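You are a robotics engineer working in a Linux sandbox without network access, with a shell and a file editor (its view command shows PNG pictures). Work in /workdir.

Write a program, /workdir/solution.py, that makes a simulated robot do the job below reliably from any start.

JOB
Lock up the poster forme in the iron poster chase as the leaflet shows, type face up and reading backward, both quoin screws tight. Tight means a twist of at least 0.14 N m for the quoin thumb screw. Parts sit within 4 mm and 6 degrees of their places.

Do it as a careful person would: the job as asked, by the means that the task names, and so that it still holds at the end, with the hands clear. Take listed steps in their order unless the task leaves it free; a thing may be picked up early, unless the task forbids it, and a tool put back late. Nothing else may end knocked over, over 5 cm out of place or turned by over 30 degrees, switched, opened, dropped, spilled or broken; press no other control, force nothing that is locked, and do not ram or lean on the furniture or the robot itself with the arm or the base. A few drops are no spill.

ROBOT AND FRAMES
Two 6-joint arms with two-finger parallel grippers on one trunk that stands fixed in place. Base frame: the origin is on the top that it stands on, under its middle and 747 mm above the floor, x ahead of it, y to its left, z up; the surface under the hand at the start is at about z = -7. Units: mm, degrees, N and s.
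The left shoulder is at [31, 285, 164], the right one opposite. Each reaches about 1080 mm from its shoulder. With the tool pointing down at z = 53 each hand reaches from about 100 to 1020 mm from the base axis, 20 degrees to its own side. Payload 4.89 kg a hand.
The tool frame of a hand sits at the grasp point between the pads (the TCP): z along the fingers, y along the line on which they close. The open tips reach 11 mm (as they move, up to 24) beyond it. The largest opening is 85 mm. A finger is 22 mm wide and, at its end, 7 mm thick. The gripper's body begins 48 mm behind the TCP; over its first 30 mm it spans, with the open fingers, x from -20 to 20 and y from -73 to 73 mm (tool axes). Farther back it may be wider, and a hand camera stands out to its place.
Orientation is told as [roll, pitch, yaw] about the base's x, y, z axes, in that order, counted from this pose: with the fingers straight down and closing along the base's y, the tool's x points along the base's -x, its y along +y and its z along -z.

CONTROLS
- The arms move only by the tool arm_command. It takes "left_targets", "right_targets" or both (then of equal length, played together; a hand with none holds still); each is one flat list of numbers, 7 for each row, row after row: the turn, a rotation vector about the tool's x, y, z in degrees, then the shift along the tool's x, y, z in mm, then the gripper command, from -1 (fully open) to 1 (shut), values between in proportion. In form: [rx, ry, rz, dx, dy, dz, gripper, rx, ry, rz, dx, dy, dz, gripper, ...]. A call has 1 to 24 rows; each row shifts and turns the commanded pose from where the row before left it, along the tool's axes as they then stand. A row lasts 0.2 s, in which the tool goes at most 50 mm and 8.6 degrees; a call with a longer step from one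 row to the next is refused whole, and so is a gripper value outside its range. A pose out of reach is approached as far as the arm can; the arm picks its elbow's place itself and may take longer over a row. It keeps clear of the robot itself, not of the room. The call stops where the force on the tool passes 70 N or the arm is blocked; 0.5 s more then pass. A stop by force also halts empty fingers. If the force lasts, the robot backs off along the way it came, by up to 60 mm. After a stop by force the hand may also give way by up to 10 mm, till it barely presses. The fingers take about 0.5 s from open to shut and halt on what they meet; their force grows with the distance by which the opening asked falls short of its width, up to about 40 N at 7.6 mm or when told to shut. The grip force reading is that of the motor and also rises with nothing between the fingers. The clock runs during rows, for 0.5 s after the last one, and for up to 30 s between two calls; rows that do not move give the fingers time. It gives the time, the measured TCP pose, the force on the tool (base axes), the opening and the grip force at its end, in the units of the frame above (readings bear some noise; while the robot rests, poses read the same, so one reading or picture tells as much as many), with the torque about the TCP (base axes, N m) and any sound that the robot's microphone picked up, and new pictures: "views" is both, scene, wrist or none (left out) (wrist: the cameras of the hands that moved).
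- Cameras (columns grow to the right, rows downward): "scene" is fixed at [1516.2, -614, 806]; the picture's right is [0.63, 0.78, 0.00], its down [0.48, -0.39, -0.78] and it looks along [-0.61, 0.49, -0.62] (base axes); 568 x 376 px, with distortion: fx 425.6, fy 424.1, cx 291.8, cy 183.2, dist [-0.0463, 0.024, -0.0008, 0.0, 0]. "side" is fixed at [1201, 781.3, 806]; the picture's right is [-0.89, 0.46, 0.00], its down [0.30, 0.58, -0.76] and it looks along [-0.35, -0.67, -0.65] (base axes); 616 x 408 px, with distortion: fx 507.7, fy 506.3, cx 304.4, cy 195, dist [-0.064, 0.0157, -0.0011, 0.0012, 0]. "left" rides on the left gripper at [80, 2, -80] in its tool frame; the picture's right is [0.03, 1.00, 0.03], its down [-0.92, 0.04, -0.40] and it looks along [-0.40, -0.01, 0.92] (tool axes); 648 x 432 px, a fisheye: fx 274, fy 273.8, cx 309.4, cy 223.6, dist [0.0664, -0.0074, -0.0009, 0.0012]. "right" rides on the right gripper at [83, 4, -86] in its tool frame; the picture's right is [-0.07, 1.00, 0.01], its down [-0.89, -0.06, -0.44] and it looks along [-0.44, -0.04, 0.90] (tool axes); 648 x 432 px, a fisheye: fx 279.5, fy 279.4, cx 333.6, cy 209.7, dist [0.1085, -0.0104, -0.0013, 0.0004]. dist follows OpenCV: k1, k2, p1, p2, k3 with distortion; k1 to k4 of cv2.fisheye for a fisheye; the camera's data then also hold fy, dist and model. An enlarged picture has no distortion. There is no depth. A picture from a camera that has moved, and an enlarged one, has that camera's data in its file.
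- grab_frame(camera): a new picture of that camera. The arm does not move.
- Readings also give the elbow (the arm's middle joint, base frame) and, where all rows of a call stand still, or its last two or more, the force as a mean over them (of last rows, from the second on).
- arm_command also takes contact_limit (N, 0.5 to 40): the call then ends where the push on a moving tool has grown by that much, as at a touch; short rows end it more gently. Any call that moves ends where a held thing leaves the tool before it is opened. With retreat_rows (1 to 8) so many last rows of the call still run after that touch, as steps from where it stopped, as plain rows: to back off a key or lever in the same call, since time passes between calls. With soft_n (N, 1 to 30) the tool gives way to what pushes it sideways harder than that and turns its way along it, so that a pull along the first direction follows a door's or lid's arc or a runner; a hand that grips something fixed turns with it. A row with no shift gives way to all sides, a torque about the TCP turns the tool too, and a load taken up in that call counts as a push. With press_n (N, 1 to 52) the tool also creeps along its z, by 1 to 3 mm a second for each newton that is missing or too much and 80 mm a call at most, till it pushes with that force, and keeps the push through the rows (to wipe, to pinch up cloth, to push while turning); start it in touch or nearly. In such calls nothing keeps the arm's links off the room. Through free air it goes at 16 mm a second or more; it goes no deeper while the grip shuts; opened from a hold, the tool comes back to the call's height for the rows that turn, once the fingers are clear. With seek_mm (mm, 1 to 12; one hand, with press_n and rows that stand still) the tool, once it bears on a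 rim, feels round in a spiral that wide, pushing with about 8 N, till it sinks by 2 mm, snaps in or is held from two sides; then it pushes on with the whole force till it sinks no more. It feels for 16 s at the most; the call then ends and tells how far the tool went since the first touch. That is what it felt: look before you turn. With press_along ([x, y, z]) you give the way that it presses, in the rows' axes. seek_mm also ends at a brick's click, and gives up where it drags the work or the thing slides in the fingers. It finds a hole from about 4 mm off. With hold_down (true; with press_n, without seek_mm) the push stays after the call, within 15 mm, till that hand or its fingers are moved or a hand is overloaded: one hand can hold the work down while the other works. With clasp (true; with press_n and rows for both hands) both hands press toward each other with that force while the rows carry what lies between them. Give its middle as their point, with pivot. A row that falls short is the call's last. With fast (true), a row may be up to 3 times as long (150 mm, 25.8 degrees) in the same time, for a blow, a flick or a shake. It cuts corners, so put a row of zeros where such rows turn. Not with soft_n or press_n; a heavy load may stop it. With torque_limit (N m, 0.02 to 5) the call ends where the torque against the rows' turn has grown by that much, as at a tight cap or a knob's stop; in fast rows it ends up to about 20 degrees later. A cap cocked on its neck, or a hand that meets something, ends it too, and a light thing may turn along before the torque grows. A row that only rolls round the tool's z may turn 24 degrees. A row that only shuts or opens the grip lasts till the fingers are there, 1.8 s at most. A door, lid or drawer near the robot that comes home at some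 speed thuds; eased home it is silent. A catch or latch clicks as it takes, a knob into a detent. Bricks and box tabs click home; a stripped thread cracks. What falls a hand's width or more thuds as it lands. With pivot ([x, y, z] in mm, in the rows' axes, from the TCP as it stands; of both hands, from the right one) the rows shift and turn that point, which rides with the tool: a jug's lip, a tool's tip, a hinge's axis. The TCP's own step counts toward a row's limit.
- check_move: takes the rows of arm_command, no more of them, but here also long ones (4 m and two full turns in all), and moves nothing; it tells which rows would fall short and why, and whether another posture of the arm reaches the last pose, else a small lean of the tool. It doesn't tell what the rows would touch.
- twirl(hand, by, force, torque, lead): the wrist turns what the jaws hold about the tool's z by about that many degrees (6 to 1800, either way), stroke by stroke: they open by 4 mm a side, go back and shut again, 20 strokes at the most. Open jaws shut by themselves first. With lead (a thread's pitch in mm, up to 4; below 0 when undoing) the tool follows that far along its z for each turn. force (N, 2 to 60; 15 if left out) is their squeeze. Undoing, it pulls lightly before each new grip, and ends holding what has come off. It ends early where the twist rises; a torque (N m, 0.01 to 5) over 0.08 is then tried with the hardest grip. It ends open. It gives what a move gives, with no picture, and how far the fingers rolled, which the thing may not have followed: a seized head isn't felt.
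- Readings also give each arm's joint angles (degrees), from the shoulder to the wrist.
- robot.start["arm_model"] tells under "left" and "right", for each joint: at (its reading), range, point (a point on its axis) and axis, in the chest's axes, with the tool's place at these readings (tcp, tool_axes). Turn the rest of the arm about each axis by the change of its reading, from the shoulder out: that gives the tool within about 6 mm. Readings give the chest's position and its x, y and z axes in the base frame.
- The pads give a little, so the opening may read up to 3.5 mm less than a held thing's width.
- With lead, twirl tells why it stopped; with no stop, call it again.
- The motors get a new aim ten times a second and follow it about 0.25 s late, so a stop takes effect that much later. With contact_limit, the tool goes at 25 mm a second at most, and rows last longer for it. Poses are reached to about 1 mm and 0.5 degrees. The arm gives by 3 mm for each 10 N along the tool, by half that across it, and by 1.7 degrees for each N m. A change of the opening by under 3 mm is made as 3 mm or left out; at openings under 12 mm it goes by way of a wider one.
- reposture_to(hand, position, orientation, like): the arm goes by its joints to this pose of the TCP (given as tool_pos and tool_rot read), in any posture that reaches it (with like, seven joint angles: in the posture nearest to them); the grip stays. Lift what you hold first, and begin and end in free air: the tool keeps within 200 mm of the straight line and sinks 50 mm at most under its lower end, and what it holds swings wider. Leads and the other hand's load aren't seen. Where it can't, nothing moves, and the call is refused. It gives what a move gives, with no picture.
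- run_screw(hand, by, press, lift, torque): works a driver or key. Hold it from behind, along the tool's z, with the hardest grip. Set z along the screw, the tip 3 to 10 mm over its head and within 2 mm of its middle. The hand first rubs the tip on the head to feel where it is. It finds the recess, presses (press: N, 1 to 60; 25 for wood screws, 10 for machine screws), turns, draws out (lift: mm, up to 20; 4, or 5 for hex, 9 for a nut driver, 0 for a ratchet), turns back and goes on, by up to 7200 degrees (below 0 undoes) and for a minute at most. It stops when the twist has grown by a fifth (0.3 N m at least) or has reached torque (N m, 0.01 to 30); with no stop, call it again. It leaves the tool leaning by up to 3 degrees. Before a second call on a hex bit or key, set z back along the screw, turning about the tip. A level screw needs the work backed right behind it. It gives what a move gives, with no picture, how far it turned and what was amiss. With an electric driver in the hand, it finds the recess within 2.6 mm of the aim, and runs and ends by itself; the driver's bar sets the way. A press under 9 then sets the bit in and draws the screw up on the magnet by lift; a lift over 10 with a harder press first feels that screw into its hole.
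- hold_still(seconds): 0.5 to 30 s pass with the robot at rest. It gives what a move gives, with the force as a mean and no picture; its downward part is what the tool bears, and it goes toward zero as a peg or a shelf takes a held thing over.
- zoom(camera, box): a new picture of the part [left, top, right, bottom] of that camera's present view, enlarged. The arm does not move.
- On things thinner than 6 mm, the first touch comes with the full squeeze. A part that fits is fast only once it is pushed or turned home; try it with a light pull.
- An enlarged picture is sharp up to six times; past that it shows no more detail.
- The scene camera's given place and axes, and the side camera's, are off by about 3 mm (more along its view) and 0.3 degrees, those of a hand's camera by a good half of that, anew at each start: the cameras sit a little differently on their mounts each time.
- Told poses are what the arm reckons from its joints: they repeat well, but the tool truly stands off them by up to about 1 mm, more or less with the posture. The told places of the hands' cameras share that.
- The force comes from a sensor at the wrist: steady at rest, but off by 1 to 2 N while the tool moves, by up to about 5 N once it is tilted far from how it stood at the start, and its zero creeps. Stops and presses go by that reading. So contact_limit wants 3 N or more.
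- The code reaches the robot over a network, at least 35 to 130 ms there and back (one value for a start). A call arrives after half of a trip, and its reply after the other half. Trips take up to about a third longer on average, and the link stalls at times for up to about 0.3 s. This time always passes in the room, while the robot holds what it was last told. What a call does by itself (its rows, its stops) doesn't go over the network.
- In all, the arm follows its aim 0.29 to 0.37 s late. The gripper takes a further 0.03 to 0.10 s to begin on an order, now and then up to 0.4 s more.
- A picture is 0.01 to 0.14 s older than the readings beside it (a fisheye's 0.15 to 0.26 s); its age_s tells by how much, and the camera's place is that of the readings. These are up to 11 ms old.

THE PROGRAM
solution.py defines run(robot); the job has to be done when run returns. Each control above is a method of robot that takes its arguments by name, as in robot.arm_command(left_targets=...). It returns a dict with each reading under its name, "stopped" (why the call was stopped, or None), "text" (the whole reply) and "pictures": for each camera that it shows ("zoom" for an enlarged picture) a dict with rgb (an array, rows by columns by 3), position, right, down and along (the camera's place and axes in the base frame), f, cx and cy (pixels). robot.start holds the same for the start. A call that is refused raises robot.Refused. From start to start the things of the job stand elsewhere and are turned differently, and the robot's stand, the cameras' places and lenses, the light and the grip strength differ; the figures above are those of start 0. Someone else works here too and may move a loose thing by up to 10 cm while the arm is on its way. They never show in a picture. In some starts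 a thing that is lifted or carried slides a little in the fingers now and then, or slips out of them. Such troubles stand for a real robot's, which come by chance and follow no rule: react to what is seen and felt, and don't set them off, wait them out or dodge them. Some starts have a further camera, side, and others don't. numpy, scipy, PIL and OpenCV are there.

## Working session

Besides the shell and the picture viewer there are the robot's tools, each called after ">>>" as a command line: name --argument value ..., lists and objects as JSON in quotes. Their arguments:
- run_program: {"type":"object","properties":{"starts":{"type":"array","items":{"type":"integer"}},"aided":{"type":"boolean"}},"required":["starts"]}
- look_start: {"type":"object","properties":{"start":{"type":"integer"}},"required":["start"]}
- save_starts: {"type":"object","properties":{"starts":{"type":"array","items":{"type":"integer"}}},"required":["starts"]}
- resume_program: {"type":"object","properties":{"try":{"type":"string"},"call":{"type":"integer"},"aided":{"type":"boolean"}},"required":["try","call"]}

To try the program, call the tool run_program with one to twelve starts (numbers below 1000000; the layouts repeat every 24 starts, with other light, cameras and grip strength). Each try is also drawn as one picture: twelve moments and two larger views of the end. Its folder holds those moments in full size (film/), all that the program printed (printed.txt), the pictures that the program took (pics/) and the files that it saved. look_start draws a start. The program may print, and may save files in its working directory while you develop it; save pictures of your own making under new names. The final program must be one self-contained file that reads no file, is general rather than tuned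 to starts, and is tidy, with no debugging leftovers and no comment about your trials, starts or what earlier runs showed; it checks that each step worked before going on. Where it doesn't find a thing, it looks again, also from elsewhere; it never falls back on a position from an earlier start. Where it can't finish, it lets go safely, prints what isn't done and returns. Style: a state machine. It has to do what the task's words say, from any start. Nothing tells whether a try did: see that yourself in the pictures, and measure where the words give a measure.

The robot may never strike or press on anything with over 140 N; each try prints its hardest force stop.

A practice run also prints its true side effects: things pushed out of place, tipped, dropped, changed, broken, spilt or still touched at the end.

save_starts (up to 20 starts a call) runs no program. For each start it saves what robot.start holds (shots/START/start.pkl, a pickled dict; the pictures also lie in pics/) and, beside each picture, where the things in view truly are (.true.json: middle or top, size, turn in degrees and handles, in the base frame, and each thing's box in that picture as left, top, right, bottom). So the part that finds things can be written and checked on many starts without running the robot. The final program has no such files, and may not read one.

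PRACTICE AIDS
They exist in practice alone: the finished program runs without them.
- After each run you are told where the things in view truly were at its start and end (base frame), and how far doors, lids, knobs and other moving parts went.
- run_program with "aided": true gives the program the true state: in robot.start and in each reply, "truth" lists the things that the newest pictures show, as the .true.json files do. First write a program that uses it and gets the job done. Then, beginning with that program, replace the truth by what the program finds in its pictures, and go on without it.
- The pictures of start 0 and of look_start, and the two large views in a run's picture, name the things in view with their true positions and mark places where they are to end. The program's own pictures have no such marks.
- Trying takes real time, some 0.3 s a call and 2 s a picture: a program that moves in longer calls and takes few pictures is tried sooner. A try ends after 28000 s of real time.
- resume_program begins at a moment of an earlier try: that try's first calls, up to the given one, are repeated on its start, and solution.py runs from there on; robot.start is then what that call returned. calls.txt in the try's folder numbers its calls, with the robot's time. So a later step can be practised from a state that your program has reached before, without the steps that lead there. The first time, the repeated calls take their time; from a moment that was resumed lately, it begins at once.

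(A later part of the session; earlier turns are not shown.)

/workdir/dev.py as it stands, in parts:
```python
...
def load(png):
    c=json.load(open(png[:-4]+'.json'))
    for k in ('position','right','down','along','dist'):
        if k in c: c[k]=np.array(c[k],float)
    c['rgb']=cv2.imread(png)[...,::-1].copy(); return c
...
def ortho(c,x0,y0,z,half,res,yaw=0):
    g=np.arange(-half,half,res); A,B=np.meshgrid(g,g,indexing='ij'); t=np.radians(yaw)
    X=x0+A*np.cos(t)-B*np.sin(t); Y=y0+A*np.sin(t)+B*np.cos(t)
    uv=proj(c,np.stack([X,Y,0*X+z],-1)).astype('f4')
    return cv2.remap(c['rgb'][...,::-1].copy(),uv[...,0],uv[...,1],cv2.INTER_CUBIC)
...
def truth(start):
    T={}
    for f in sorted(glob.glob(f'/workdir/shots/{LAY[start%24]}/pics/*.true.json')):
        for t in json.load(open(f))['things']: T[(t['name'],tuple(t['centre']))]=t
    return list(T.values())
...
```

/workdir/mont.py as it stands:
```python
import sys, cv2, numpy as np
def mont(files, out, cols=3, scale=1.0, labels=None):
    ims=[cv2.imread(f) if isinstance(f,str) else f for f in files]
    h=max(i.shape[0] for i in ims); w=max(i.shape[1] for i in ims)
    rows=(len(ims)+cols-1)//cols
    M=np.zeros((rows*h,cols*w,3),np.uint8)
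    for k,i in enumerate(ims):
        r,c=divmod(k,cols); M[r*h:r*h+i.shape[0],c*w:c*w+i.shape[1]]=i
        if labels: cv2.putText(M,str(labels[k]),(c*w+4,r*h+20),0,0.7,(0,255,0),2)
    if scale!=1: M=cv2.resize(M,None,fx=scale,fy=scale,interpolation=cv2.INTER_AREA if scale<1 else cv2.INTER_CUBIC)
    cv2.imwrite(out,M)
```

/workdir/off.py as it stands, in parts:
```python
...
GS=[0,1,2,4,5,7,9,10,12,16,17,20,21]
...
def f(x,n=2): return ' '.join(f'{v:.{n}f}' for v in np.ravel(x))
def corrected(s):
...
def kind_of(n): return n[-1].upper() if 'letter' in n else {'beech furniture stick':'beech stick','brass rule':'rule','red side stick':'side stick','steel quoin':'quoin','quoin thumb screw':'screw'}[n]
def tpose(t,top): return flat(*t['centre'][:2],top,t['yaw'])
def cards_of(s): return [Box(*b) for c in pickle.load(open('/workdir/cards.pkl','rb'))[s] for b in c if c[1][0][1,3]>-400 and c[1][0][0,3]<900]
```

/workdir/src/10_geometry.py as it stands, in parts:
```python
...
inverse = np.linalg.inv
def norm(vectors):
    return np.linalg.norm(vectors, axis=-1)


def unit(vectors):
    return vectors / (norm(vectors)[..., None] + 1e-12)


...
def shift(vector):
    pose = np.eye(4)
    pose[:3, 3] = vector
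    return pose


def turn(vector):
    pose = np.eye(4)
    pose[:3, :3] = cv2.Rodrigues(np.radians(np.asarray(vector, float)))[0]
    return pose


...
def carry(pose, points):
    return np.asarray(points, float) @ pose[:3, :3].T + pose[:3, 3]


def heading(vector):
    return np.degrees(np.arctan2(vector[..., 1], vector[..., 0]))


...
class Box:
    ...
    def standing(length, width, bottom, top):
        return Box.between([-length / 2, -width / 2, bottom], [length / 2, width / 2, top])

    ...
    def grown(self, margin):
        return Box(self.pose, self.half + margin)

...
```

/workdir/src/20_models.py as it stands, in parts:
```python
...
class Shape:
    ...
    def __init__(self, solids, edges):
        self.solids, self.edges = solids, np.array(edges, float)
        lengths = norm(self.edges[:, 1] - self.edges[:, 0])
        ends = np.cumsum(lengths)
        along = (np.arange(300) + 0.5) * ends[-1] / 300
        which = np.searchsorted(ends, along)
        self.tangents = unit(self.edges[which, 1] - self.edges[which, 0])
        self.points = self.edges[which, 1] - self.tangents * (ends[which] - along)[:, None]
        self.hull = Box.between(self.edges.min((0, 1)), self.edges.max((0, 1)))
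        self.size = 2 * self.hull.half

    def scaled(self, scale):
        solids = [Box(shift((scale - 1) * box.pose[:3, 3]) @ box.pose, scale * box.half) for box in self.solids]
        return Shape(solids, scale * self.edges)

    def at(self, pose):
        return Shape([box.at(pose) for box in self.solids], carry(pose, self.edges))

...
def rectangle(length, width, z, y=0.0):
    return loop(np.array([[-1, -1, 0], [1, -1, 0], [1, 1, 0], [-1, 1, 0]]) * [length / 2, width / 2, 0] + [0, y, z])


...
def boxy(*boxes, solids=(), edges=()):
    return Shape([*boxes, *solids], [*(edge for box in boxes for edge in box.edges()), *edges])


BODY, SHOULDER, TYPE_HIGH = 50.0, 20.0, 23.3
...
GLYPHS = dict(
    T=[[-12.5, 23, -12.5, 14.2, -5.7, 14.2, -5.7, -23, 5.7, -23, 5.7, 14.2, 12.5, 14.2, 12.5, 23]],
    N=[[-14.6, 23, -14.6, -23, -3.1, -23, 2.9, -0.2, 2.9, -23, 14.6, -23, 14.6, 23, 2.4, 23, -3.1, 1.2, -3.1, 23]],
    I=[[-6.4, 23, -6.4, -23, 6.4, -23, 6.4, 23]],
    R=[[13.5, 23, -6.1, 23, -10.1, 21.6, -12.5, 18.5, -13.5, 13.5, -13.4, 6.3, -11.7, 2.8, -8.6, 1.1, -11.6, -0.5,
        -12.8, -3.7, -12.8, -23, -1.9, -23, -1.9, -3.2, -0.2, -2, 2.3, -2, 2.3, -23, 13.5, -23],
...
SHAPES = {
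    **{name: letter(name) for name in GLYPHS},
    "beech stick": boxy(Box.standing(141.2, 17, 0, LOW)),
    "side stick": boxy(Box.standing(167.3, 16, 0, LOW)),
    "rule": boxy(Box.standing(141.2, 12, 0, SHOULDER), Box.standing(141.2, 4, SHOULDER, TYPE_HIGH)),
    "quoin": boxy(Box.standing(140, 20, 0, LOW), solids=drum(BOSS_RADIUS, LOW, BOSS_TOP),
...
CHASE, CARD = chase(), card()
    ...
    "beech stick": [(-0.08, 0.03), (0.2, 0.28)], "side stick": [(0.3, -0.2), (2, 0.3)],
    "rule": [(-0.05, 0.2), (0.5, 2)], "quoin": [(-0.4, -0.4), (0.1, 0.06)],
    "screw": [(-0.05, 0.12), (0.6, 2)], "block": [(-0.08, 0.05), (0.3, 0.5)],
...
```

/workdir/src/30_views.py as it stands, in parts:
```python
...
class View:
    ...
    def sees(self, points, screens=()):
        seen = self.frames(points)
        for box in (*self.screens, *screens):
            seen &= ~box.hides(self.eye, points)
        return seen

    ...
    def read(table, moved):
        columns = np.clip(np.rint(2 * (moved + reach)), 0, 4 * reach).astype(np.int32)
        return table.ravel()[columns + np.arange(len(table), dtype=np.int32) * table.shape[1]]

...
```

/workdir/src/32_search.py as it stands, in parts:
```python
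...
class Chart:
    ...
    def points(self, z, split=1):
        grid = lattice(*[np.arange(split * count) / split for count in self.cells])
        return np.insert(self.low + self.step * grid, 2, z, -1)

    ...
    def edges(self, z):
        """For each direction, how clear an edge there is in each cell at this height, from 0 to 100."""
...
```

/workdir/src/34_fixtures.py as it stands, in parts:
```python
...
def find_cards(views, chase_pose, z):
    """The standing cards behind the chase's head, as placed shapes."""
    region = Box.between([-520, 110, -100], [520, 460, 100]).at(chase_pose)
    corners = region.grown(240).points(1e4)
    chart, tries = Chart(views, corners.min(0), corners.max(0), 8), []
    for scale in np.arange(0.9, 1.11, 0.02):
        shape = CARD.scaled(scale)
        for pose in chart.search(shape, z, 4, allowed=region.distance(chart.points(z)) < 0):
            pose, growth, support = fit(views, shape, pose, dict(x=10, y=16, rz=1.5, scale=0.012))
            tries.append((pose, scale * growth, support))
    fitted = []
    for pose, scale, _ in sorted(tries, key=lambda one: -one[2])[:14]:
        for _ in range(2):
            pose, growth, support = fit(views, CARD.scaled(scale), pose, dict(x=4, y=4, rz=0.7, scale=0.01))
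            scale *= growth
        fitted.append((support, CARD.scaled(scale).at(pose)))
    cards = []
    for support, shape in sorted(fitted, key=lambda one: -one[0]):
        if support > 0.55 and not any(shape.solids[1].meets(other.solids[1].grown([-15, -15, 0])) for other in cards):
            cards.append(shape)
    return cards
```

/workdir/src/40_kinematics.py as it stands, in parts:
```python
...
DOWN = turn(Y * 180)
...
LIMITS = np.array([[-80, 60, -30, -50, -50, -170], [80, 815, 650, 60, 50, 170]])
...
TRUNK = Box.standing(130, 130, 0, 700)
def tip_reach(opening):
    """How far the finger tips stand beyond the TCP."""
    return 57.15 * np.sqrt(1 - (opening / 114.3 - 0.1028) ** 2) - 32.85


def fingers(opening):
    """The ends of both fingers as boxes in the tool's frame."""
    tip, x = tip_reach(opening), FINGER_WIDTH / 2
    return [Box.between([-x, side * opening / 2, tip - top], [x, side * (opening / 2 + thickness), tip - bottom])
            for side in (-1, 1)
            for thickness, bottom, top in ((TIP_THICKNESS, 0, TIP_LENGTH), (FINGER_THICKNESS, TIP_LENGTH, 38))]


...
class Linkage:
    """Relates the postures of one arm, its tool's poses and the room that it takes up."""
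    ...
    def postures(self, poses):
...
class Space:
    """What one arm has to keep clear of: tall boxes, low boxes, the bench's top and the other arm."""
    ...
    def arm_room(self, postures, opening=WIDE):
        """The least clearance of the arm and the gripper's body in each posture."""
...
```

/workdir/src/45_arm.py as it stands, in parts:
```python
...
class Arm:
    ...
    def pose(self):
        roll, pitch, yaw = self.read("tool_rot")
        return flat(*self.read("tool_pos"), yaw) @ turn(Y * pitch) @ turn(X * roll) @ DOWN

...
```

```bash
cd /workdir && cat src/40_kinematics.py src/45_arm.py src/50_rig.py
```

```text
# ----------------------------------------------------------------------------
# The arms' geometry. A posture is [swing of the arm, reach of its wrist,
# height of the TCP, outward tilt, sideways lean and roll of the tool].
# ----------------------------------------------------------------------------
DOWN = turn(Y * 180)
WIDE = 85.2
FINGER_WIDTH, FINGER_THICKNESS, TIP_THICKNESS, TIP_LENGTH = 22.0, 12.5, 7.0, 4.5
UPPER_ARM, FOREARM, WRIST_ASIDE, WRIST_AHEAD, TOOL_LENGTH = 425.0, 392.0, 134.0, 100.0, 242.0
LIMITS = np.array([[-80, 60, -30, -50, -50, -170], [80, 815, 650, 60, 50, 170]])
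EFFORT = np.array([12.0, 1.0, 1.0, 5.0, 5.0, 2.0])
PARKED = np.array([-12.0, 270.0, 420.0, 0.0, 0.0, 0.0])
TRUNK = Box.standing(130, 130, 0, 700)


def tip_reach(opening):
    """How far the finger tips stand beyond the TCP."""
    return 57.15 * np.sqrt(1 - (opening / 114.3 - 0.1028) ** 2) - 32.85


def fingers(opening):
    """The ends of both fingers as boxes in the tool's frame."""
    tip, x = tip_reach(opening), FINGER_WIDTH / 2
    return [Box.between([-x, side * opening / 2, tip - top], [x, side * (opening / 2 + thickness), tip - bottom])
            for side in (-1, 1)
            for thickness, bottom, top in ((TIP_THICKNESS, 0, TIP_LENGTH), (FINGER_THICKNESS, TIP_LENGTH, 38))]


def hand_balls(opening):
    """The gripper above its fingers, with its camera, as rows of centre and radius in the tool's frame."""
    knuckle = opening / 2 + 18
    return np.array([[0, -knuckle, -38, 20], [0, knuckle, -38, 20], [0, -52, -66, 23], [0, 52, -66, 23],
                     [0, 0, -88, 42], [0, 0, -125, 45], [0, 0, -165, 45], [0, 0, -205, 42],
                     [84, 2, -100, 30], [50, 0, -125, 25], [-48, 0, -85, 28]], float)


def gaps(balls, others):
    """For each set of balls, its least distance from the other balls."""
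    apart = cdist(balls[..., :3].reshape(-1, 3), others[:, :3]) - others[:, 3]
    return (apart.min(1).reshape(balls.shape[:2]) - balls[..., 3]).min(1)


class Linkage:
    """Relates the postures of one arm, its tool's poses and the room that it takes up."""

    def __init__(self, side):
        self.inward = np.array([1, -side, 1])
        self.shoulder = np.array([60.0, 420.0 * side, 164.0])

    def axes(self, swing):
        cos, sin = np.cos(swing)[:, None], np.sin(swing)[:, None]
        return (cos * X + sin * Y) * self.inward, (cos * Y - sin * X) * self.inward

    def postures(self, poses):
        poses = np.reshape(poses, (-1, 4, 4))
        tool_x, tool_z = poses[:, :3, 0], poses[:, :3, 2]
        wrist = poses[:, :3, 3] - TOOL_LENGTH * tool_z - self.shoulder
        swing = np.radians(heading(wrist * self.inward)) - np.arcsin(np.minimum(WRIST_ASIDE / norm(wrist[:, :2]), 1))
        out, aside = self.axes(swing)
        tilt = np.arctan2((tool_z * out).sum(1), -tool_z[:, 2])
        lean = np.arcsin(np.clip((tool_z * aside).sum(1), -1, 1))
        back = -np.cos(tilt)[:, None] * out - np.sin(tilt)[:, None] * Z
        roll = np.arctan2((np.cross(tool_z, back) * tool_x).sum(1), (back * tool_x).sum(1))
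        reach = (wrist * out).sum(1) - WRIST_AHEAD * np.cos(tilt)
        return np.column_stack([np.degrees(swing), reach, poses[:, 2, 3], *np.degrees([tilt, lean, roll])])

    def joints(self, postures):
        """The tool's poses, and for each the first wrist joint and the arm's two level axes."""
        postures = np.reshape(postures, (-1, 6))
        out, aside = self.axes(np.radians(postures[:, 0]))
        tilt, lean, roll = np.radians(postures[:, 3:]).T[..., None]
        ahead = np.cos(tilt) * out + np.sin(tilt) * Z
        tool_z = np.cos(lean) * (np.sin(tilt) * out - np.cos(tilt) * Z) + np.sin(lean) * aside
        tool_x = -np.cos(roll) * ahead - np.sin(roll) * np.cross(tool_z, ahead)
        onward = WRIST_ASIDE * aside + WRIST_AHEAD * ahead + TOOL_LENGTH * tool_z
        wrist = self.shoulder + postures[:, 1:2] * out
        wrist[:, 2] = postures[:, 2] - onward[:, 2]
        poses = np.tile(np.eye(4), (len(postures), 1, 1))
        poses[:, :3] = np.stack([tool_x, np.cross(tool_z, tool_x), tool_z, wrist + onward], -1)
        return poses, wrist, out, aside

    def poses(self, postures):
        return self.joints(postures)[0]

    def body(self, postures):
        """Which postures the arm can take, and for each the balls that fill its upper and its lower half."""
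        poses, wrist, out, aside = self.joints(postures)
        span = norm(wrist - self.shoulder)
        possible = ((postures > LIMITS[0]) & (postures < LIMITS[1])).all(1) & (span > 150) & (span < 811)
        rise = np.arcsin((wrist[:, 2] - self.shoulder[2]) / span)
        rise += np.arccos(np.clip((span ** 2 + UPPER_ARM ** 2 - FOREARM ** 2) / (2 * span * UPPER_ARM), -1, 1))
        elbow = self.shoulder + UPPER_ARM * (np.cos(rise)[:, None] * out + np.sin(rise)[:, None] * Z)
        shoulder = np.broadcast_to(self.shoulder, wrist.shape)

        def rod(start, end, radius, count):
            return np.insert(np.linspace(start, end, count, axis=1), 3, radius, -1)

        upper = [rod(shoulder - 120 * Z, shoulder, 65, 3), rod(shoulder + 70 * aside, shoulder + 155 * aside, 60, 3),
                 rod(shoulder + 138 * aside, elbow + 138 * aside, 50, 12),
                 rod(elbow + 25 * aside, elbow + 147 * aside, 56, 6)]
        lower = [rod(elbow + 7 * aside, wrist + 7 * aside, 38, 24),
                 rod(wrist - 13 * aside, wrist + WRIST_ASIDE * aside, 41, 6),
                 rod(wrist + WRIST_ASIDE * aside, poses[:, :3, 3] - TOOL_LENGTH * poses[:, :3, 2], 42, 4)]
        return possible, np.hstack(upper), np.hstack(lower)


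def placed_balls(poses, balls):
    centres = balls[:, :3] @ poses[:, :3, :3].transpose(0, 2, 1) + poses[:, None, :3, 3]
    return np.dstack([centres, np.broadcast_to(balls[:, 3], centres.shape[:2])])


@dataclass
class Space:
    """What one arm has to keep clear of: tall boxes, low boxes, the bench's top and the other arm."""
    linkage: Linkage
    tall: list
    low: list
    floor: float
    other: np.ndarray

    def arm_room(self, postures, opening=WIDE):
        """The least clearance of the arm and the gripper's body in each posture."""
        postures = np.reshape(postures, (-1, 6))
        possible, upper, lower = self.linkage.body(postures)
        room = np.full(len(postures), -1e3)
        if possible.any():
            upper, lower = upper[possible], lower[possible]
            hand = placed_balls(self.linkage.poses(postures[possible]), hand_balls(opening))
            whole = np.hstack([upper[:, 8:], lower, hand])
            own = norm(hand[:, :, None, :3] - upper[:, None, :16, :3]) - hand[:, :, None, 3] - upper[:, None, :16, 3]
            rooms = [own.min((1, 2)) - 8, gaps(whole[:, ::2], self.other) - 30,
                     (hand[..., 2] - hand[..., 3]).min(1) - self.floor]
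            rooms += [(box.distance(whole[..., :3]) - whole[..., 3]).min(1) for box in self.tall]
            rooms += [(box.distance(hand[..., :3]) - hand[..., 3]).min(1) + 4 for box in self.low]
            room[possible] = np.min(rooms, 0)
        return room

    def tip_room(self, poses, boxes):
        """The least clearance, in each pose of the tool, of boxes that ride with it."""
        poses = np.reshape(poses, (-1, 4, 4))
        local = np.vstack([box.points(11) for box in boxes])
        points = placed_balls(poses, np.insert(local, 3, 0, 1))[..., :3]
        room = np.full(len(poses), 30.0)
        for box in (*self.tall, *self.low):
            near = box.distance(poses[:, :3, 3]) < norm(local).max() + 30
            if near.any():
                room[near] = np.minimum(room[near], box.distance(points[near]).min(1))
        return room

    def route(self, start, goal, opening, load=()):
        """Postures that lead from one posture to another with room to spare, or None."""
        def room(postures):
            tips = self.tip_room(self.linkage.poses(postures), [*fingers(opening), *load])
            return np.column_stack([self.arm_room(postures, opening), tips])

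        def leg(one, other):
            return np.linspace(one, other, int(norm((other - one) * EFFORT) / 12) + 2)

        wanted = np.minimum(room(np.array([start, goal])).min(0) - 1.5, [18, 10])
        stops = [start, goal]
        for end, roll, (pull, lift) in itertools.product(
                (start, goal), (start[5], goal[5]), ((0, 0), (6, 25), (30, 70), (-70, 40), (90, 180), (190, 330))):
            stops.append([*(end[:5] + [0, -pull, lift, 0, 0]), roll])
        chance = np.random.default_rng(0)
        for spread in np.linspace(0.2, 1.5, 30):
            stop = start + chance.random() * (goal - start) + spread * chance.normal(size=6) * [12, 110, 0, 6, 0, 30]
            stops.append(stop + [0, 0, spread * 250 * chance.random(), 0, 0, 0])
        stops = np.array(stops)
        stops = stops[(room(stops) >= wanted).all(1)]
        costs, checked = cdist(stops * EFFORT, stops * EFFORT) + 40, set()
        for _ in range(300):
            before = dijkstra(costs, indices=0, return_predecessors=True)[1]
            if before[1] < 0:
                break
            chain = [(before[1], 1)]
            while chain[0][0]:
                chain.insert(0, (before[chain[0][0]], chain[0][0]))
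            for one, other in chain:
                if (one, other) not in checked and (room(leg(stops[one], stops[other])) < wanted).any():
                    costs[one, other] = costs[other, one] = np.inf
                    break
                checked.add((one, other))
            else:
                return np.vstack([leg(stops[one], stops[other]) for one, other in chain])
        return None


# ----------------------------------------------------------------------------
# One arm of the robot
# ----------------------------------------------------------------------------
class Setback(Exception):
    """A step did not work."""


class Arm:
    def __init__(self, robot, name, readings):
        self.robot, self.name, self.readings = robot, name, readings
        self.linkage = Linkage(1 if name == "left" else -1)
        self.asked = WIDE
        self.parked = PARKED
        self.load = []
        self.lens = View(robot.start["pictures"][name])
        self.mount = inverse(self.pose) @ self.lens.told
        self.correction = np.eye(4)

    def read(self, what):
        return np.array(self.readings[f"{self.name}_{what}"], float)

    @property
    def pose(self):
        roll, pitch, yaw = self.read("tool_rot")
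        return flat(*self.read("tool_pos"), yaw) @ turn(Y * pitch) @ turn(X * roll) @ DOWN

    @property
    def posture(self):
        return self.linkage.postures(self.pose)[0]

    @property
    def opening(self):
        return float(self.read("opening"))

    @property
    def force(self):
        return self.read("contact_force")

    def balls(self, posture):
        _, upper, lower = self.linkage.body(posture[None])
        hand = placed_balls(self.linkage.poses(posture), hand_balls(WIDE))
        return np.hstack([upper[:, ::2], lower[:, ::2], hand])[0]

    def call(self, control, **arguments):
        try:
            reply = getattr(self.robot, control)(**arguments)
        except self.robot.Refused as refusal:
            raise Setback(f"{control} was refused: {refusal}") from None
        self.readings.update(reply)
        return reply

    def play(self, poses, **options):
        """Send the tool through the poses, one for each row. Returns why it was stopped, if it was."""
        rows = [[*turn_between(one, other), *(inverse(one) @ other)[:3, 3], 1 - 2 * self.asked / WIDE]
                for one, other in zip([self.pose, *poses], poses)]
        for first in range(0, len(rows), 24):
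            targets = {f"{self.name}_targets": np.ravel(rows[first:first + 24]).tolist()}
            stopped = self.call("arm_command", **targets, **options)["stopped"]
            if stopped:
                return stopped
        return None

    def straight(self, goal, stride=12.0, **options):
        start = self.pose
        way, spin = goal[:3, 3] - start[:3, 3], turn_between(start, goal)
        count = int(max(norm(way) / stride, norm(spin) / min(stride, 7))) + 1
        shares = np.arange(1, count + 1) / count
        return self.play([shift(share * way) @ start @ turn(share * spin) for share in shares], **options)

    def slide(self, way, stride=12.0, **options):
        return self.straight(shift(way) @ self.pose, stride, **options)

    def feel(self, way, force=3.0, stride=2.5):
        """Move gently; tells whether the tool met something."""
        return bool(self.slide(way, stride, contact_limit=force))

    def settle(self, goal, tolerance=0.4):
        for _ in range(3):
            if norm(goal[:3, 3] - self.pose[:3, 3]) < tolerance and norm(turn_between(self.pose, goal)) < 0.4:
                break
            if self.straight(goal):
                raise Setback(f"the {self.name} hand was held up")

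    def travel(self, postures):
        poses = self.linkage.poses(postures)
        costs = [max(norm(other[:3, 3] - one[:3, 3]) / 42, norm(turn_between(one, other)) / 7.5, 1e-6)
                 for one, other in zip(poses, poses[1:])]
        progress = np.cumsum([0, *costs])
        pace = np.cumsum([0.5, *np.ones(int(progress[-1])), 0.5])
        rows = np.column_stack([np.interp(pace / pace[-1] * progress[-1], progress, column) for column in postures.T])
        return self.play(self.linkage.poses(rows))

    def grip(self, opening):
        self.asked = float(np.clip(opening, 0, WIDE))
        self.play([self.pose] * 2)

    def screens(self):
        """The parts of the gripper that stand in its camera's view."""
        opening = max(self.opening, 0)
        links = [Box.between([-21, side * (opening / 2 - 1), tip_reach(opening) - 34], [21, side * 78, -110])
                 for side in (-1, 1)]
        boxes = [*(box.grown(1.5) for box in fingers(opening)), *links, Box.between([-36, -50, -48], [36, 50, -150])]
        return [box.at(self.pose) for box in boxes]


# ----------------------------------------------------------------------------
# Both arms and the cameras at the bench: getting about and taking pictures
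# ----------------------------------------------------------------------------
def ball_points(centre, radius):
    return centre + radius * np.array([toward(yaw) for yaw in range(0, 360, 30)])


class Rig:
    def __init__(self, robot, bench):
        self.robot, self.bench = robot, bench
        readings = dict(robot.start)
        self.arms = [Arm(robot, name, readings) for name in ("right", "left")]
        pictures = robot.start["pictures"]
        self.fixed = {name: View(pictures[name]) for name in ("scene", "side") if name in pictures}

    def other(self, arm):
        return self.arms[arm is self.arms[0]]

    def space(self, arm, without=()):
        """The room that this arm has while the other one is parked."""
        other = self.other(arm)
        return Space(arm.linkage, [TRUNK, *self.bench.tall()], self.bench.low(without), self.bench.top,
                     other.balls(other.parked))

    def go(self, arm, pose, without=()):
        """Take the hand through free air to a pose; the other arm makes way first."""
        other = self.other(arm)
        if norm((other.posture - other.parked) * EFFORT) > 30:
            space = self.space(other)
            space.other = arm.balls(arm.posture)
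            self.drive(other, other.parked, space)
        self.drive(arm, arm.linkage.postures(pose)[0], self.space(arm, without))

    def drive(self, arm, posture, space):
        route = space.route(arm.posture, posture, max(arm.opening, 0), arm.load)
        if route is None:
            raise Setback(f"the {arm.name} arm has no free way")
        stopped = arm.travel(route)
        if stopped:
            raise Setback(f"the {arm.name} arm was stopped: {stopped}")

    def viewpoints(self, arm, centre, distance, without=()):
        """Poses from which the hand's camera sees a point, and how good each is (lower is better)."""
        out = unit((centre - arm.linkage.shoulder) * [1, 1, 0])
        sight = arm.mount[:3, 3] + distance * unit(Z - 0.2 * X)
        choices = lattice([0, 8, 16, 24, 32, 40, -12, -24, -36], range(0, 360, 15)).reshape(-1, 2)
        poses = np.array([shift(centre) @ turn(np.cross(out, Z) * tilt) @ turn(Z * yaw) @ DOWN @ shift(-sight)
                          for tilt, yaw in choices])
        space, postures, opening = self.space(arm, without), arm.linkage.postures(poses), max(arm.opening, 0)
        free = space.arm_room(postures, opening) > 12
        free[free] = space.tip_room(poses[free], [*fingers(opening), *arm.load]) > 10
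        eyes = (poses @ arm.mount)[:, :3, 3]
        for box in space.tall:
            free &= ~box.grown(12).hides(centre + 15 * Z, eyes) | (box.distance(centre + 15 * Z) < 22)
        slant = np.degrees(np.arccos(unit(eyes - centre)[:, 2]))
        costs = np.abs(choices[:, 0]) / 2 + slant + norm((postures - arm.posture) * EFFORT) / 40
        return poses[free], costs[free]

    def zoom(self, camera, whole, points):
        """An enlarged picture of those of the points that lie in the camera's whole view."""
        pixels = whole.project(np.reshape(points, (-1, 3)))
        middle = np.clip((pixels.min(0) + pixels.max(0)) / 2, 25, whole.size - 25)
        half = np.maximum(np.ptp(pixels, axis=0) / 2, 24)
        box = [*np.maximum(middle - half, 0), *np.minimum(middle + half, whole.size - 1)]
        return self.arms[0].call("zoom", camera=camera, box=[int(side) for side in box])["pictures"]["zoom"]

    def look(self, arm, points):
        """An enlarged picture of the points from where the hand is."""
        arm.play([arm.pose])
        arm.lens.pose = arm.pose @ arm.mount
        view = View(self.zoom(arm.name, arm.lens, points), arm.screens())
        view.tool = arm.pose
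        view.correct(arm.correction)
        return view

    def look_from_afar(self, camera, points):
        screens = [*self.bench.tall(), *(box for arm in self.arms for box in arm.screens())]
        return View(self.zoom(camera, self.fixed[camera], points), screens)

    def visit(self, centre, radius, distance, arms=None, shun=()):
        """Take a hand over a point for a picture, away from the eyes of the views to shun; None if it can't be."""
        offers = []
        for arm in arms or self.arms:
            for stretch in (1, 1.25, 1.6, 2.1, 2.8, 0.8):
                for pose, cost in zip(*self.viewpoints(arm, centre, stretch * distance)):
                    likeness = sum(max(0, 110 - norm((pose @ arm.mount)[:3, 3] - view.eye)) for view in shun)
                    offers.append((cost + 45 * abs(np.log(stretch)) + likeness, arm, pose))
        if not offers:
            return None
        _, arm, pose = min(offers, key=lambda offer: offer[0])
        self.go(arm, pose)
        view = self.look(arm, ball_points(centre, radius))
        view.screens += self.bench.tall()
        return view
```

```bash
cd /workdir && cat build.py dev.py off.py t_survey.py probes/gather.py; ls; ls probes runs | head -80
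```

```text
import glob,sys
def source(extra=None,upto='99'):
    s=''.join(open(f).read() for f in sorted(glob.glob('/workdir/src/*.py')) if f.split('/')[-1][:2]<=upto)
    return s+('\n'+open(extra).read() if extra else '')
if __name__=='__main__': open('/workdir/solution.py','w').write(source(*sys.argv[1:]))
import json,glob,pickle,numpy as np,cv2
from mont import mont
def load(png):
    c=json.load(open(png[:-4]+'.json'))
    for k in ('position','right','down','along','dist'):
        if k in c: c[k]=np.array(c[k],float)
    c['rgb']=cv2.imread(png)[...,::-1].copy(); return c
def proj(c,P):
    d=np.asarray(P,float)-c['position']; x,y,z=d@c['right'],d@c['down'],d@c['along']
    fy=c.get('fy',c['f']); k=c.get('dist')
    if c.get('model')=='fisheye':
        r=np.hypot(x,y)+1e-9; th=np.arctan2(r,z); td=th*(1+k[0]*th**2+k[1]*th**4+k[2]*th**6+k[3]*th**8); a,b=td*x/r,td*y/r
    else:
        a,b=x/z,y/z
        if k is not None:
            r2=a*a+b*b; m=1+k[0]*r2+k[1]*r2*r2
            a,b=a*m+2*k[2]*a*b+k[3]*(r2+2*a*a), b*m+k[2]*(r2+2*b*b)+2*k[3]*a*b
    return np.stack([c['cx']+c['f']*a,c['cy']+fy*b],-1)
def ortho(c,x0,y0,z,half,res,yaw=0):
    g=np.arange(-half,half,res); A,B=np.meshgrid(g,g,indexing='ij'); t=np.radians(yaw)
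    X=x0+A*np.cos(t)-B*np.sin(t); Y=y0+A*np.sin(t)+B*np.cos(t)
    uv=proj(c,np.stack([X,Y,0*X+z],-1)).astype('f4')
    return cv2.remap(c['rgb'][...,::-1].copy(),uv[...,0],uv[...,1],cv2.INTER_CUBIC)
def ray(c,uv):
    uv=np.asarray(uv,float).reshape(-1,1,2)
    K=np.array([[c['f'],0,c['cx']],[0,c.get('fy',c['f']),c['cy']],[0,0,1.]])
    if c.get('model')=='fisheye': n=cv2.fisheye.undistortPoints(uv,K,c['dist'][:4])
    else: n=cv2.undistortPoints(uv,K,c.get('dist'))
    n=n.reshape(-1,2); d=n[:,:1]*c['right']+n[:,1:]*c['down']+c['along']
    return d/np.linalg.norm(d,axis=1,keepdims=True)
def onz(c,uv,z):
    d=ray(c,uv); return c['position']+d*((z-c['position'][2])/d[:,2:])
def tri(*obs):
    A=np.zeros((3,3));b=np.zeros(3)
    for c,uv in obs:
        d=ray(c,uv)[0];M=np.eye(3)-np.outer(d,d);A+=M;b+=M@c['position']
    return np.linalg.solve(A,b)
np.set_printoptions(precision=1,suppress=True,linewidth=200)
LAY={i:i for i in range(24)}; LAY[15]=63; LAY[19]=43
def truth(start):
    T={}
    for f in sorted(glob.glob(f'/workdir/shots/{LAY[start%24]}/pics/*.true.json')):
        for t in json.load(open(f))['things']: T[(t['name'],tuple(t['centre']))]=t
    return list(T.values())
def draw(view,shapes,scale=1,crop=None):
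    im=cv2.resize(view.picture['rgb'][...,::-1].copy(),None,fx=scale,fy=scale,interpolation=cv2.INTER_AREA if scale<1 else cv2.INTER_CUBIC)
    for item in shapes:
        sh,T=item[:2]; P=sh.points@T[:3,:3].T+T[:3,3]; m=view.sees(P,[b.at(T) for b in sh.solids])
        uv=(view.project(P[m])+.5)*scale-.5
        for p in uv: cv2.circle(im,tuple((p*16).astype(int)),8,(0,255,0),-1,cv2.LINE_AA,4)
        if len(item)>2 and len(uv): cv2.putText(im,item[2],tuple(uv.min(0).astype(int)),0,0.45,(255,0,0),1,cv2.LINE_AA)
    return im
def start(s): return pickle.load(open(f'/workdir/shots/{s}/start.pkl','rb'))
SHOTS=[*range(15),16,17,18,*range(20,25),29,33,43,53,57,63,67]
from dev import *
import build,time,sys,os; exec(build.source())
SC=dict(zip(range(24),[1.035,1.046,1.026,0.985,1.053,0.961,0.968,0.946,0.961,0.922,1.063,0.972,1.026,0.998,0.993,0.979,0.956,1.058,0.937,0.979,0.972,0.922,0.946,1.015]))
def unpack(d):
    v=View({**d['picture'],'rgb':cv2.imdecode(d['picture']['rgb'],1)},[Box(*b) for b in d['screens']]); v.tool=d['tool']
    if 'pose' in d: v.pose=d['pose']
    return v
GS=[0,1,2,4,5,7,9,10,12,16,17,20,21]
def gathered(s): return {k:[unpack(d) for d in L] for k,L in pickle.load(open(glob.glob(f'/workdir/runs/01[45]_start{s}/views.pkl')[0],'rb')).items()}
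def f(x,n=2): return ' '.join(f'{v:.{n}f}' for v in np.ravel(x))
def corrected(s):
    G=gathered(s); T,k,H=pickle.load(open('/workdir/ch.pkl','rb'))[s]; d=start(s)
    M={h:inverse(G[h][0].tool)@G[h][0].told for h in H}
    for L in G.values():
        for v in L:
            if v.tool is not None:
                h=min(M,key=lambda h:np.abs(M[h]-inverse(v.tool)@v.told).sum()); v.arm=h
                v.pose=shift(-H[h][1])@v.tool@H[h][0]@inverse(v.tool)@v.told
    return G,T,k,T[2,3]-12*k
def kind_of(n): return n[-1].upper() if 'letter' in n else {'beech furniture stick':'beech stick','brass rule':'rule','red side stick':'side stick','steel quoin':'quoin','quoin thumb screw':'screw'}[n]
def tpose(t,top): return flat(*t['centre'][:2],top,t['yaw'])
def cards_of(s): return [Box(*b) for c in pickle.load(open('/workdir/cards.pkl','rb'))[s] for b in c if c[1][0][1,3]>-400 and c[1][0][0,3]<900]
from off import *
from multiprocessing import Pool
cv2.setNumThreads(1)
def one(s):
    t0=time.time(); G,T,k,top=corrected(s); V=G['survey']; CB=cards_of(s)
    for v in V: v.screens+=CB
    c=Box.between([-640,-380,0],[640,260,0]).at(T).points(1e4); ch=Chart(V,c.min(0),c.max(0),2)
    parts=[Part(n,SHAPES[n].scaled(k)) for n in [*SHAPES,'beech stick','quoin','screw']]
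    identify(ch,parts,top,CB[1::2]+[CHASE.scaled(k).solids[-1].at(T)],('screw','block'))
    bad=[]
    for t in truth(s):
        n=kind_of(t['name']); per=360 if n in 'TRPELAS' else 180
        if not any(p.kind==n and p.pose is not None and norm(p.pose[:2,3]-t['centre'][:2])<3 and p.pose[2,2]>.9 and (n=='screw' or abs(wrap(heading(p.pose[:,0])-t['yaw'],per))<3) for p in parts): bad.append(n)
    b=[p for p in parts if p.kind=='block'][0]; ex=''
    if b.pose is not None:
        sh=b.shape; M=[v.sees(carry(b.pose,sh.points),[b.hull]) for v in V]
        q,sup=align(V,lambda q:[carry(shift([q[0],q[1],0])@b.pose,(sh.points[m]-Z*11)*(1+q[2:])+Z*11) for m in M],[sh.tangents[m]@b.pose[:3,:3].T for m in M],[3,3,.08],[.05,.05],3); ex=f((1+q[2:])*[94,36,21.5],1)+' '+f([k,sup.mean()])
    print(s,f(time.time()-t0,0),'missing',[p.kind for p in parts if p.pose is None],'bad',bad,[(p.kind,round(p.pose[2,2])) for p in parts if p.pose is not None and p.pose[2,2]<.9],ex)
    return [(p.kind,p.pose) for p in parts]
with Pool(2) as P: pickle.dump(dict(zip(GS,P.map(one,GS,1))),open('parts.pkl','wb'))
import pickle
class B:
    top=-5.
    def tall(s): return []
    def low(s,w=()): return []
def pack(v): return dict(picture={**v.picture,'rgb':cv2.imencode('.png',v.picture['rgb'])[1]},tool=v.tool,screens=[(b.pose,b.half) for b in v.screens])
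def run(robot):
    rig=Rig(robot,B()); out={}
    V=rig.fixed['scene']; ch=Chart([V],(100,-800),(1200,800),5)
    T,s,_=max([fit([V],CHASE,p,dict(x=8,y=8,rz=4,scale=.08)) for k in (0.94,1.04) for p in ch.search(CHASE.scaled(k),7,3,180)],key=lambda r:r[2])
    out['fixed']=list(rig.fixed.values())
    out['chase_far']=[rig.look_from_afar('scene',ball_points(T[:3,3],190))]
    for a in rig.arms: a.slide(Z*(430-a.pose[2,3]),40)
    out['cards']=[]
    for a in rig.arms:
        v=View(a.call('grab_frame',camera=a.name)['pictures'][a.name],a.screens()); v.tool=a.pose; out['cards'].append(v)
    yaw=heading(T[:,0]); yaw=(90 if T[0,3]>650 else 0)+wrap(yaw,90); T=flat(*T[:3,3],yaw)
    keep=[Box.between([-700,175,-10],[750,400,275]).at(T)]
    rig.bench.tall=lambda: keep
    def visit(*a,**k):
        v=rig.visit(*a,**k)
        if v: v.screens=v.screens[:-1]
        return v
    out['survey']=[]
    for a,spots in zip(rig.arms,([(-400,-40),(0,-150)],[(400,-60)])):
        L=[]
        for dist in (290,210,210,210):
            v=visit(T[:3,3],150,dist,[a],L)
            if v: L.append(v)
        out[a.name]=L
        for sp in spots:
            v=visit(carry(T,[*sp,0]),250,420)
            if v: out['survey'].append(v)
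    print({k:len(v) for k,v in out.items()},rig.arms[0].readings['t'])
    pickle.dump({k:[pack(v) for v in L] for k,L in out.items()},open('views.pkl','wb'))
build.py
cards.pkl
ch.pkl
dev.py
fit2.py
glyph.pkl
kin0.py
lib0.py
model_fit.py
mont.py
off.py
parts.pkl
pics
plot_layouts.py
poly.pkl
probes
refine_glyph.py
runs
shots
solution.py
src
start0
t.py
t_survey.py
trace.py
v
probes:
gather.py

runs:
003_start5
004_start5
005_start5
006_start5
007_start5
009_start5
010_start5
011_start1
011_start63
012_start5
013_start5
014_start5
015_start0
015_start1
015_start10
015_start12
015_start16
015_start17
015_start2
015_start20
015_start21
015_start4
015_start7
015_start9
```

View /workdir/start0/pics/000_scene.png

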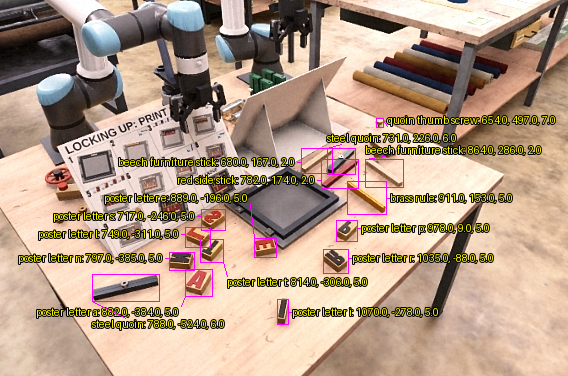

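```bash
cd /workdir && cat > t_reach.py <<'EOF'
from off import *
LIMITS[1,3]=80; LIMITS[0,4]=-60; LIMITS[1,4]=60
CH=pickle.load(open('ch.pkl','rb'))
def grasps(kind,sh,leans):
    out=[]; h=sh.solids[0].half if kind!='screw' else np.array([12.5,12.5,13.5])
    axes=[0,90] if kind in GLYPHS else list(range(0,180,15)) if kind=='screw' else [0]
    for yaw in axes:
        w=2*h[1] if yaw==0 or kind=='screw' else 2*h[0]
        offs=[0] if kind=='screw' else [0,-8,8] if kind in GLYPHS else [0,-30,30,-h[0]+10,h[0]-10]
        for off,phi,lean,flip in itertools.product(offs,range(-70,71,10),leans,(0,180)):
            R=turn(Z*yaw)@shift([off,0,0])@turn(X*lean)@turn(Y*phi)@turn(Z*flip)@DOWN@shift(-Z*(tip_reach(w)-9))
            low=min(carry(R,b.points(1e3))[:,2].min() for b in fingers(w)+fingers(w+12))
            out.append((shift(Z*((2.5 if kind!='screw' else 12)-low))@R,w,abs(phi),abs(off),abs(lean)))
    return out
for s in GS:
    T,k,_=CH[s]; top=T[2,3]-12*k; CB=cards_of(s); res=[]
    for t in truth(s):
        n=kind_of(t['name']); sh=SHAPES[n].scaled(k); P=tpose(t,top)
        G=grasps(n,sh,(0,-15,15,-30,30)); poses=np.array([P@g[0] for g in G]); cost=np.array([g[2]+g[3]*.5+g[4]*10 for g in G]); best=None
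        for side in (-1,1):
            L=Linkage(side); sp=Space(L,[TRUNK,*CB],[b.at(T) for b in CHASE.scaled(k).solids],top,np.array([[0,0,3000,1.]]))
            ok=sp.arm_room(L.postures(poses),50)>10
            if ok.any():
                i=np.flatnonzero(ok)[cost[ok].argmin()]
                if best is None or cost[i]<best[0]: best=(cost[i],G[i][2:])
        if best is None: res.append(f'{n}@{t["centre"][0]:.0f},{t["centre"][1]:.0f}:NO')
        elif best[0]>0: res.append(f'{n}:'+'/'.join(f'{v:.0f}' for v in best[1]))
    print(s,len(CB),f(T[:2,3],0),' '.join(res))
EOF
python t_reach.py
```

```text
0 6 785 -46 P@978,9:NO R@1035,-88:NO I@1070,-278:NO beech stick:0/0/15 rule:10/0/0 quoin:10/0/0
1 4 702 -151 side stick:30/0/0 quoin:10/30/30 quoin:10/0/0
2 4 784 -125 S:10/8/0 rule:0/30/0 side stick:50/76/0 quoin:20/0/30
4 4 757 -93 I:30/0/0 N:20/0/0 A:10/0/0 L@1054,-251:NO beech stick:20/0/0 side stick:50/78/0 quoin:20/0/30 screw:10/0/0
5 4 782 26 N:0/8/0 S:10/0/0 A@1054,-65:NO E@977,10:NO rule:30/58/0 side stick:50/70/0 quoin:10/57/0
7 6 789 -86 P:10/0/0 I:10/0/0 L:10/0/0 beech stick:0/0/15 rule:50/0/0 quoin@1052,-31:NO quoin:40/30/0 screw:10/0/0
9 4 567 -239 R:20/8/0 T:10/0/0 beech stick:10/0/0 quoin:10/0/0
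10 4 751 -37 L:10/0/0 beech stick:10/0/0 rule:40/65/0 side stick:50/79/0 quoin:10/30/0 screw:30/0/0
12 4 770 20 R:20/0/0 T@953,109:NO E@1046,-246:NO beech stick:10/0/0 rule@952,12:NO quoin:50/0/30 quoin:50/0/0 screw:20/0/0
16 4 764 -21 I:40/8/0 N:0/8/15 beech stick:30/57/0 rule:10/0/0 side stick:40/0/0 quoin:10/0/0
17 6 745 -117 R:10/0/0 I:20/0/0 beech stick:20/30/0 beech stick:40/65/15 rule:10/0/0 side stick:50/79/0
20 4 786 2 R@1031,-125:NO A@994,-47:NO beech stick@1015,272:NO rule@959,137:NO side stick:30/30/0 screw:10/0/0
21 6 785 73 P@1072,-89:NO I@999,-101:NO S@950,-33:NO L:10/0/0 beech stick:40/0/0 beech stick@974,78:NO rule:50/30/0 side stick:40/0/0
```

```bash
cd /workdir && cat > t.py <<'EOF'
from off import *
from multiprocessing import Pool
cv2.setNumThreads(1)
def one(s):
    G,T,k,top=corrected(s); t0=time.time()
    V=G['fixed'][:1]+G['cards']+G['survey']
    C=find_cards(V,T,top); t1=time.time()-t0
    C0=find_cards(G['fixed'][:1]+G['cards'],T,top)
    d=lambda C:[f([*carry(inverse(T),c.solids[1].pose[:3,3])[:2],heading((inverse(T)@c.solids[1].pose)[:,0]),c.solids[1].half[1]*2],0) for c in C]
    print(s,f(t1,0),d(C),'|',d(C0))
    return [[(b.pose,b.half) for b in c.solids] for c in C]
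with Pool(2) as P: pickle.dump(dict(zip(GS,P.map(one,GS,1))),open('cards2.pkl','wb'))
ims=[]
for s in GS[:12]:
    G,T,k,top=corrected(s); t=[t for t in truth(s) if 'rule' in t['name']][0]
    L=[v for v in G['survey'] if v.sees(np.array([t['centre']]))[0]]
    for v in L[-1:]: ims.append(ortho(v.picture,*t['centre'][:2],top+20,100,0.8,t['yaw'])[:,65:185])
cv2.imwrite('v/a.png',np.hstack(ims))
EOF
python t.py
```

```text
0 9 ['239 229 -90 435', '239 229 -90 435', '-234 241 89 435'] | ['239 229 -90 435', '-234 241 89 435']
4 9 ['239 229 -90 434', '-244 242 89 429'] | ['238 229 -90 434', '-257 244 89 431', '-246 243 89 432']
7 10 ['-241 237 90 425', '240 229 -90 425', '240 229 -90 425'] | ['-240 237 90 426', '240 229 -90 425', '240 229 -90 425', '240 229 -90 425']
10 13 ['239 229 -90 396', '-269 220 90 396', '-269 220 90 396'] | ['239 228 -90 396', '-268 220 90 396', '-268 220 90 396']
16 10 ['-266 248 89 394', '238 230 -90 396'] | ['238 229 -90 396', '238 229 -90 396', '238 229 -90 396', '-266 248 90 394', '-266 248 89 395', '-266 248 89 395', '171 229 -90 397']
20 9 ['240 229 -90 415', '240 229 -90 415', '240 229 -90 415', '-241 243 90 417'] | ['239 229 -90 415', '239 229 -90 415', '239 229 -90 415', '-241 243 90 417']
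1 8 ['-243 232 89 424', '-243 232 89 424', '239 229 -90 425'] | ['-245 232 89 425', '238 229 -90 425', '238 229 -90 425']
2 8 ['240 229 -90 403', '-222 232 87 402'] | ['240 228 -90 403', '240 228 -90 403', '-223 232 87 404']
5 10 ['240 229 -90 400', '240 229 -90 400', '240 229 -90 400', '-195 231 89 399', '-195 231 89 399'] | ['239 229 -90 400', '239 229 -90 400', '-195 231 89 399']
9 10 ['239 229 -89 433'] | ['239 228 -90 433']
12 7 ['240 229 -90 427', '240 229 -90 427', '-249 245 91 428', '177 229 -90 427'] | ['240 229 -90 427', '-249 245 90 428']
17 8 ['239 228 -90 415', '-240 236 90 416', '-240 236 90 416'] | ['239 228 -90 415', '-241 236 90 416', '-241 236 90 416']
21 7 ['240 229 -90 439', '240 229 -90 439', '-240 237 90 440', '-240 237 90 440', '-240 237 90 440'] | ['239 229 -90 439', '-239 237 90 438', '-239 237 90 440', '-239 237 90 440']
```

View /workdir/v/a.png

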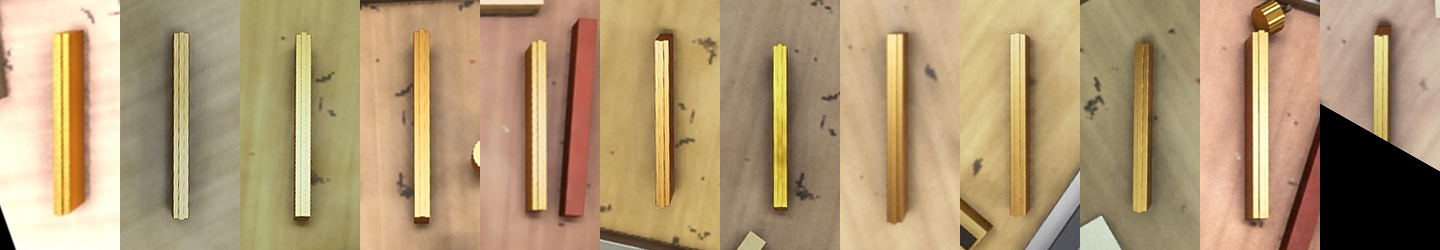

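```bash
cd /workdir && python - <<'EOF'
import re
def sub(f,a,b):
    s=open(f).read(); assert s.count(a)==1,(f,a,s.count(a)); open(f,'w').write(s.replace(a,b))
open('ed.py','w').write('''import glob
def sub(a,b,f=None):
    F=[g for g in ([f] if f else glob.glob('/workdir/src/*.py')) if a in open(g).read()]
    assert len(F)==1 and open(F[0]).read().count(a)==1,(a,F)
    s=open(F[0]).read(); open(F[0],'w').write(s.replace(a,b))
def cut(a,z,b):
    F=[g for g in glob.glob('/workdir/src/*.py') if a in open(g).read()]
    assert len(F)==1 and open(F[0]).read().count(a)==1,(a,F)
    s=open(F[0]).read(); i=s.index(a); j=s.index(z,i+1) if z else len(s); open(F[0],'w').write(s[:i]+b+s[j:])
''')
from ed import *
cut("        lengths = norm(self.edges","        self.hull =","""        weights = np.minimum(norm(self.edges[:, 1] - self.edges[:, 0]), 50)
        ends = np.cumsum(weights)
        along = (np.arange(300) + 0.5) * ends[-1] / 300
        which = np.searchsorted(ends, along)
        spans = self.edges[which, 1] - self.edges[which, 0]
        self.tangents = unit(spans)
        self.points = self.edges[which, 1] - spans * ((ends[which] - along) / weights[which])[:, None]
""")
sub('''boxy(Box.standing(141.2, 12, 0, SHOULDER), Box.standing(141.2, 4, SHOULDER, TYPE_HIGH)),''','''boxy(Box.standing(141.2, 12, 0, SHOULDER), edges=rectangle(141.2, 4, TYPE_HIGH)[1::2]),''')
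sub("grown([-15, -15, 0])","grown([-15, -15, 1])")
sub('"rule": [(-0.05, 0.2), (0.5, 2)]','"rule": [(-0.1, 0.17), (0.5, 2)]')
EOF
python t_survey.py
```

```text
0 19 missing [] bad [] [('screw', 0)] 92.9 38.6 21.4 1.03 0.76
4 18 missing [] bad [] [] 95.3 35.2 20.7 1.05 0.88
7 18 missing ['block'] bad [] [] 
10 20 missing [] bad [] [] 91.9 36.0 21.1 1.06 0.86
16 14 missing ['N'] bad ['N'] [] 91.7 36.0 20.9 0.95 0.90
20 19 missing [] bad ['I'] [] 95.3 35.4 20.6 0.97 0.85
1 18 missing [] bad [] [] 92.2 35.4 20.2 1.05 0.90
2 18 missing [] bad [] [('block', 0)] 91.1 35.5 20.1 1.03 0.86
5 14 missing [] bad [] [] 95.2 35.4 20.8 0.96 0.89
9 17 missing [] bad [] [] 93.8 35.8 21.5 0.92 0.95
12 18 missing ['screw'] bad [] [] 95.1 35.6 21.3 1.03 0.81
17 18 missing [] bad [] [('screw', 0)] 94.2 35.2 20.9 1.06 0.88
21 15 missing [] bad [] [] 92.0 35.8 21.5 0.92 0.90
```

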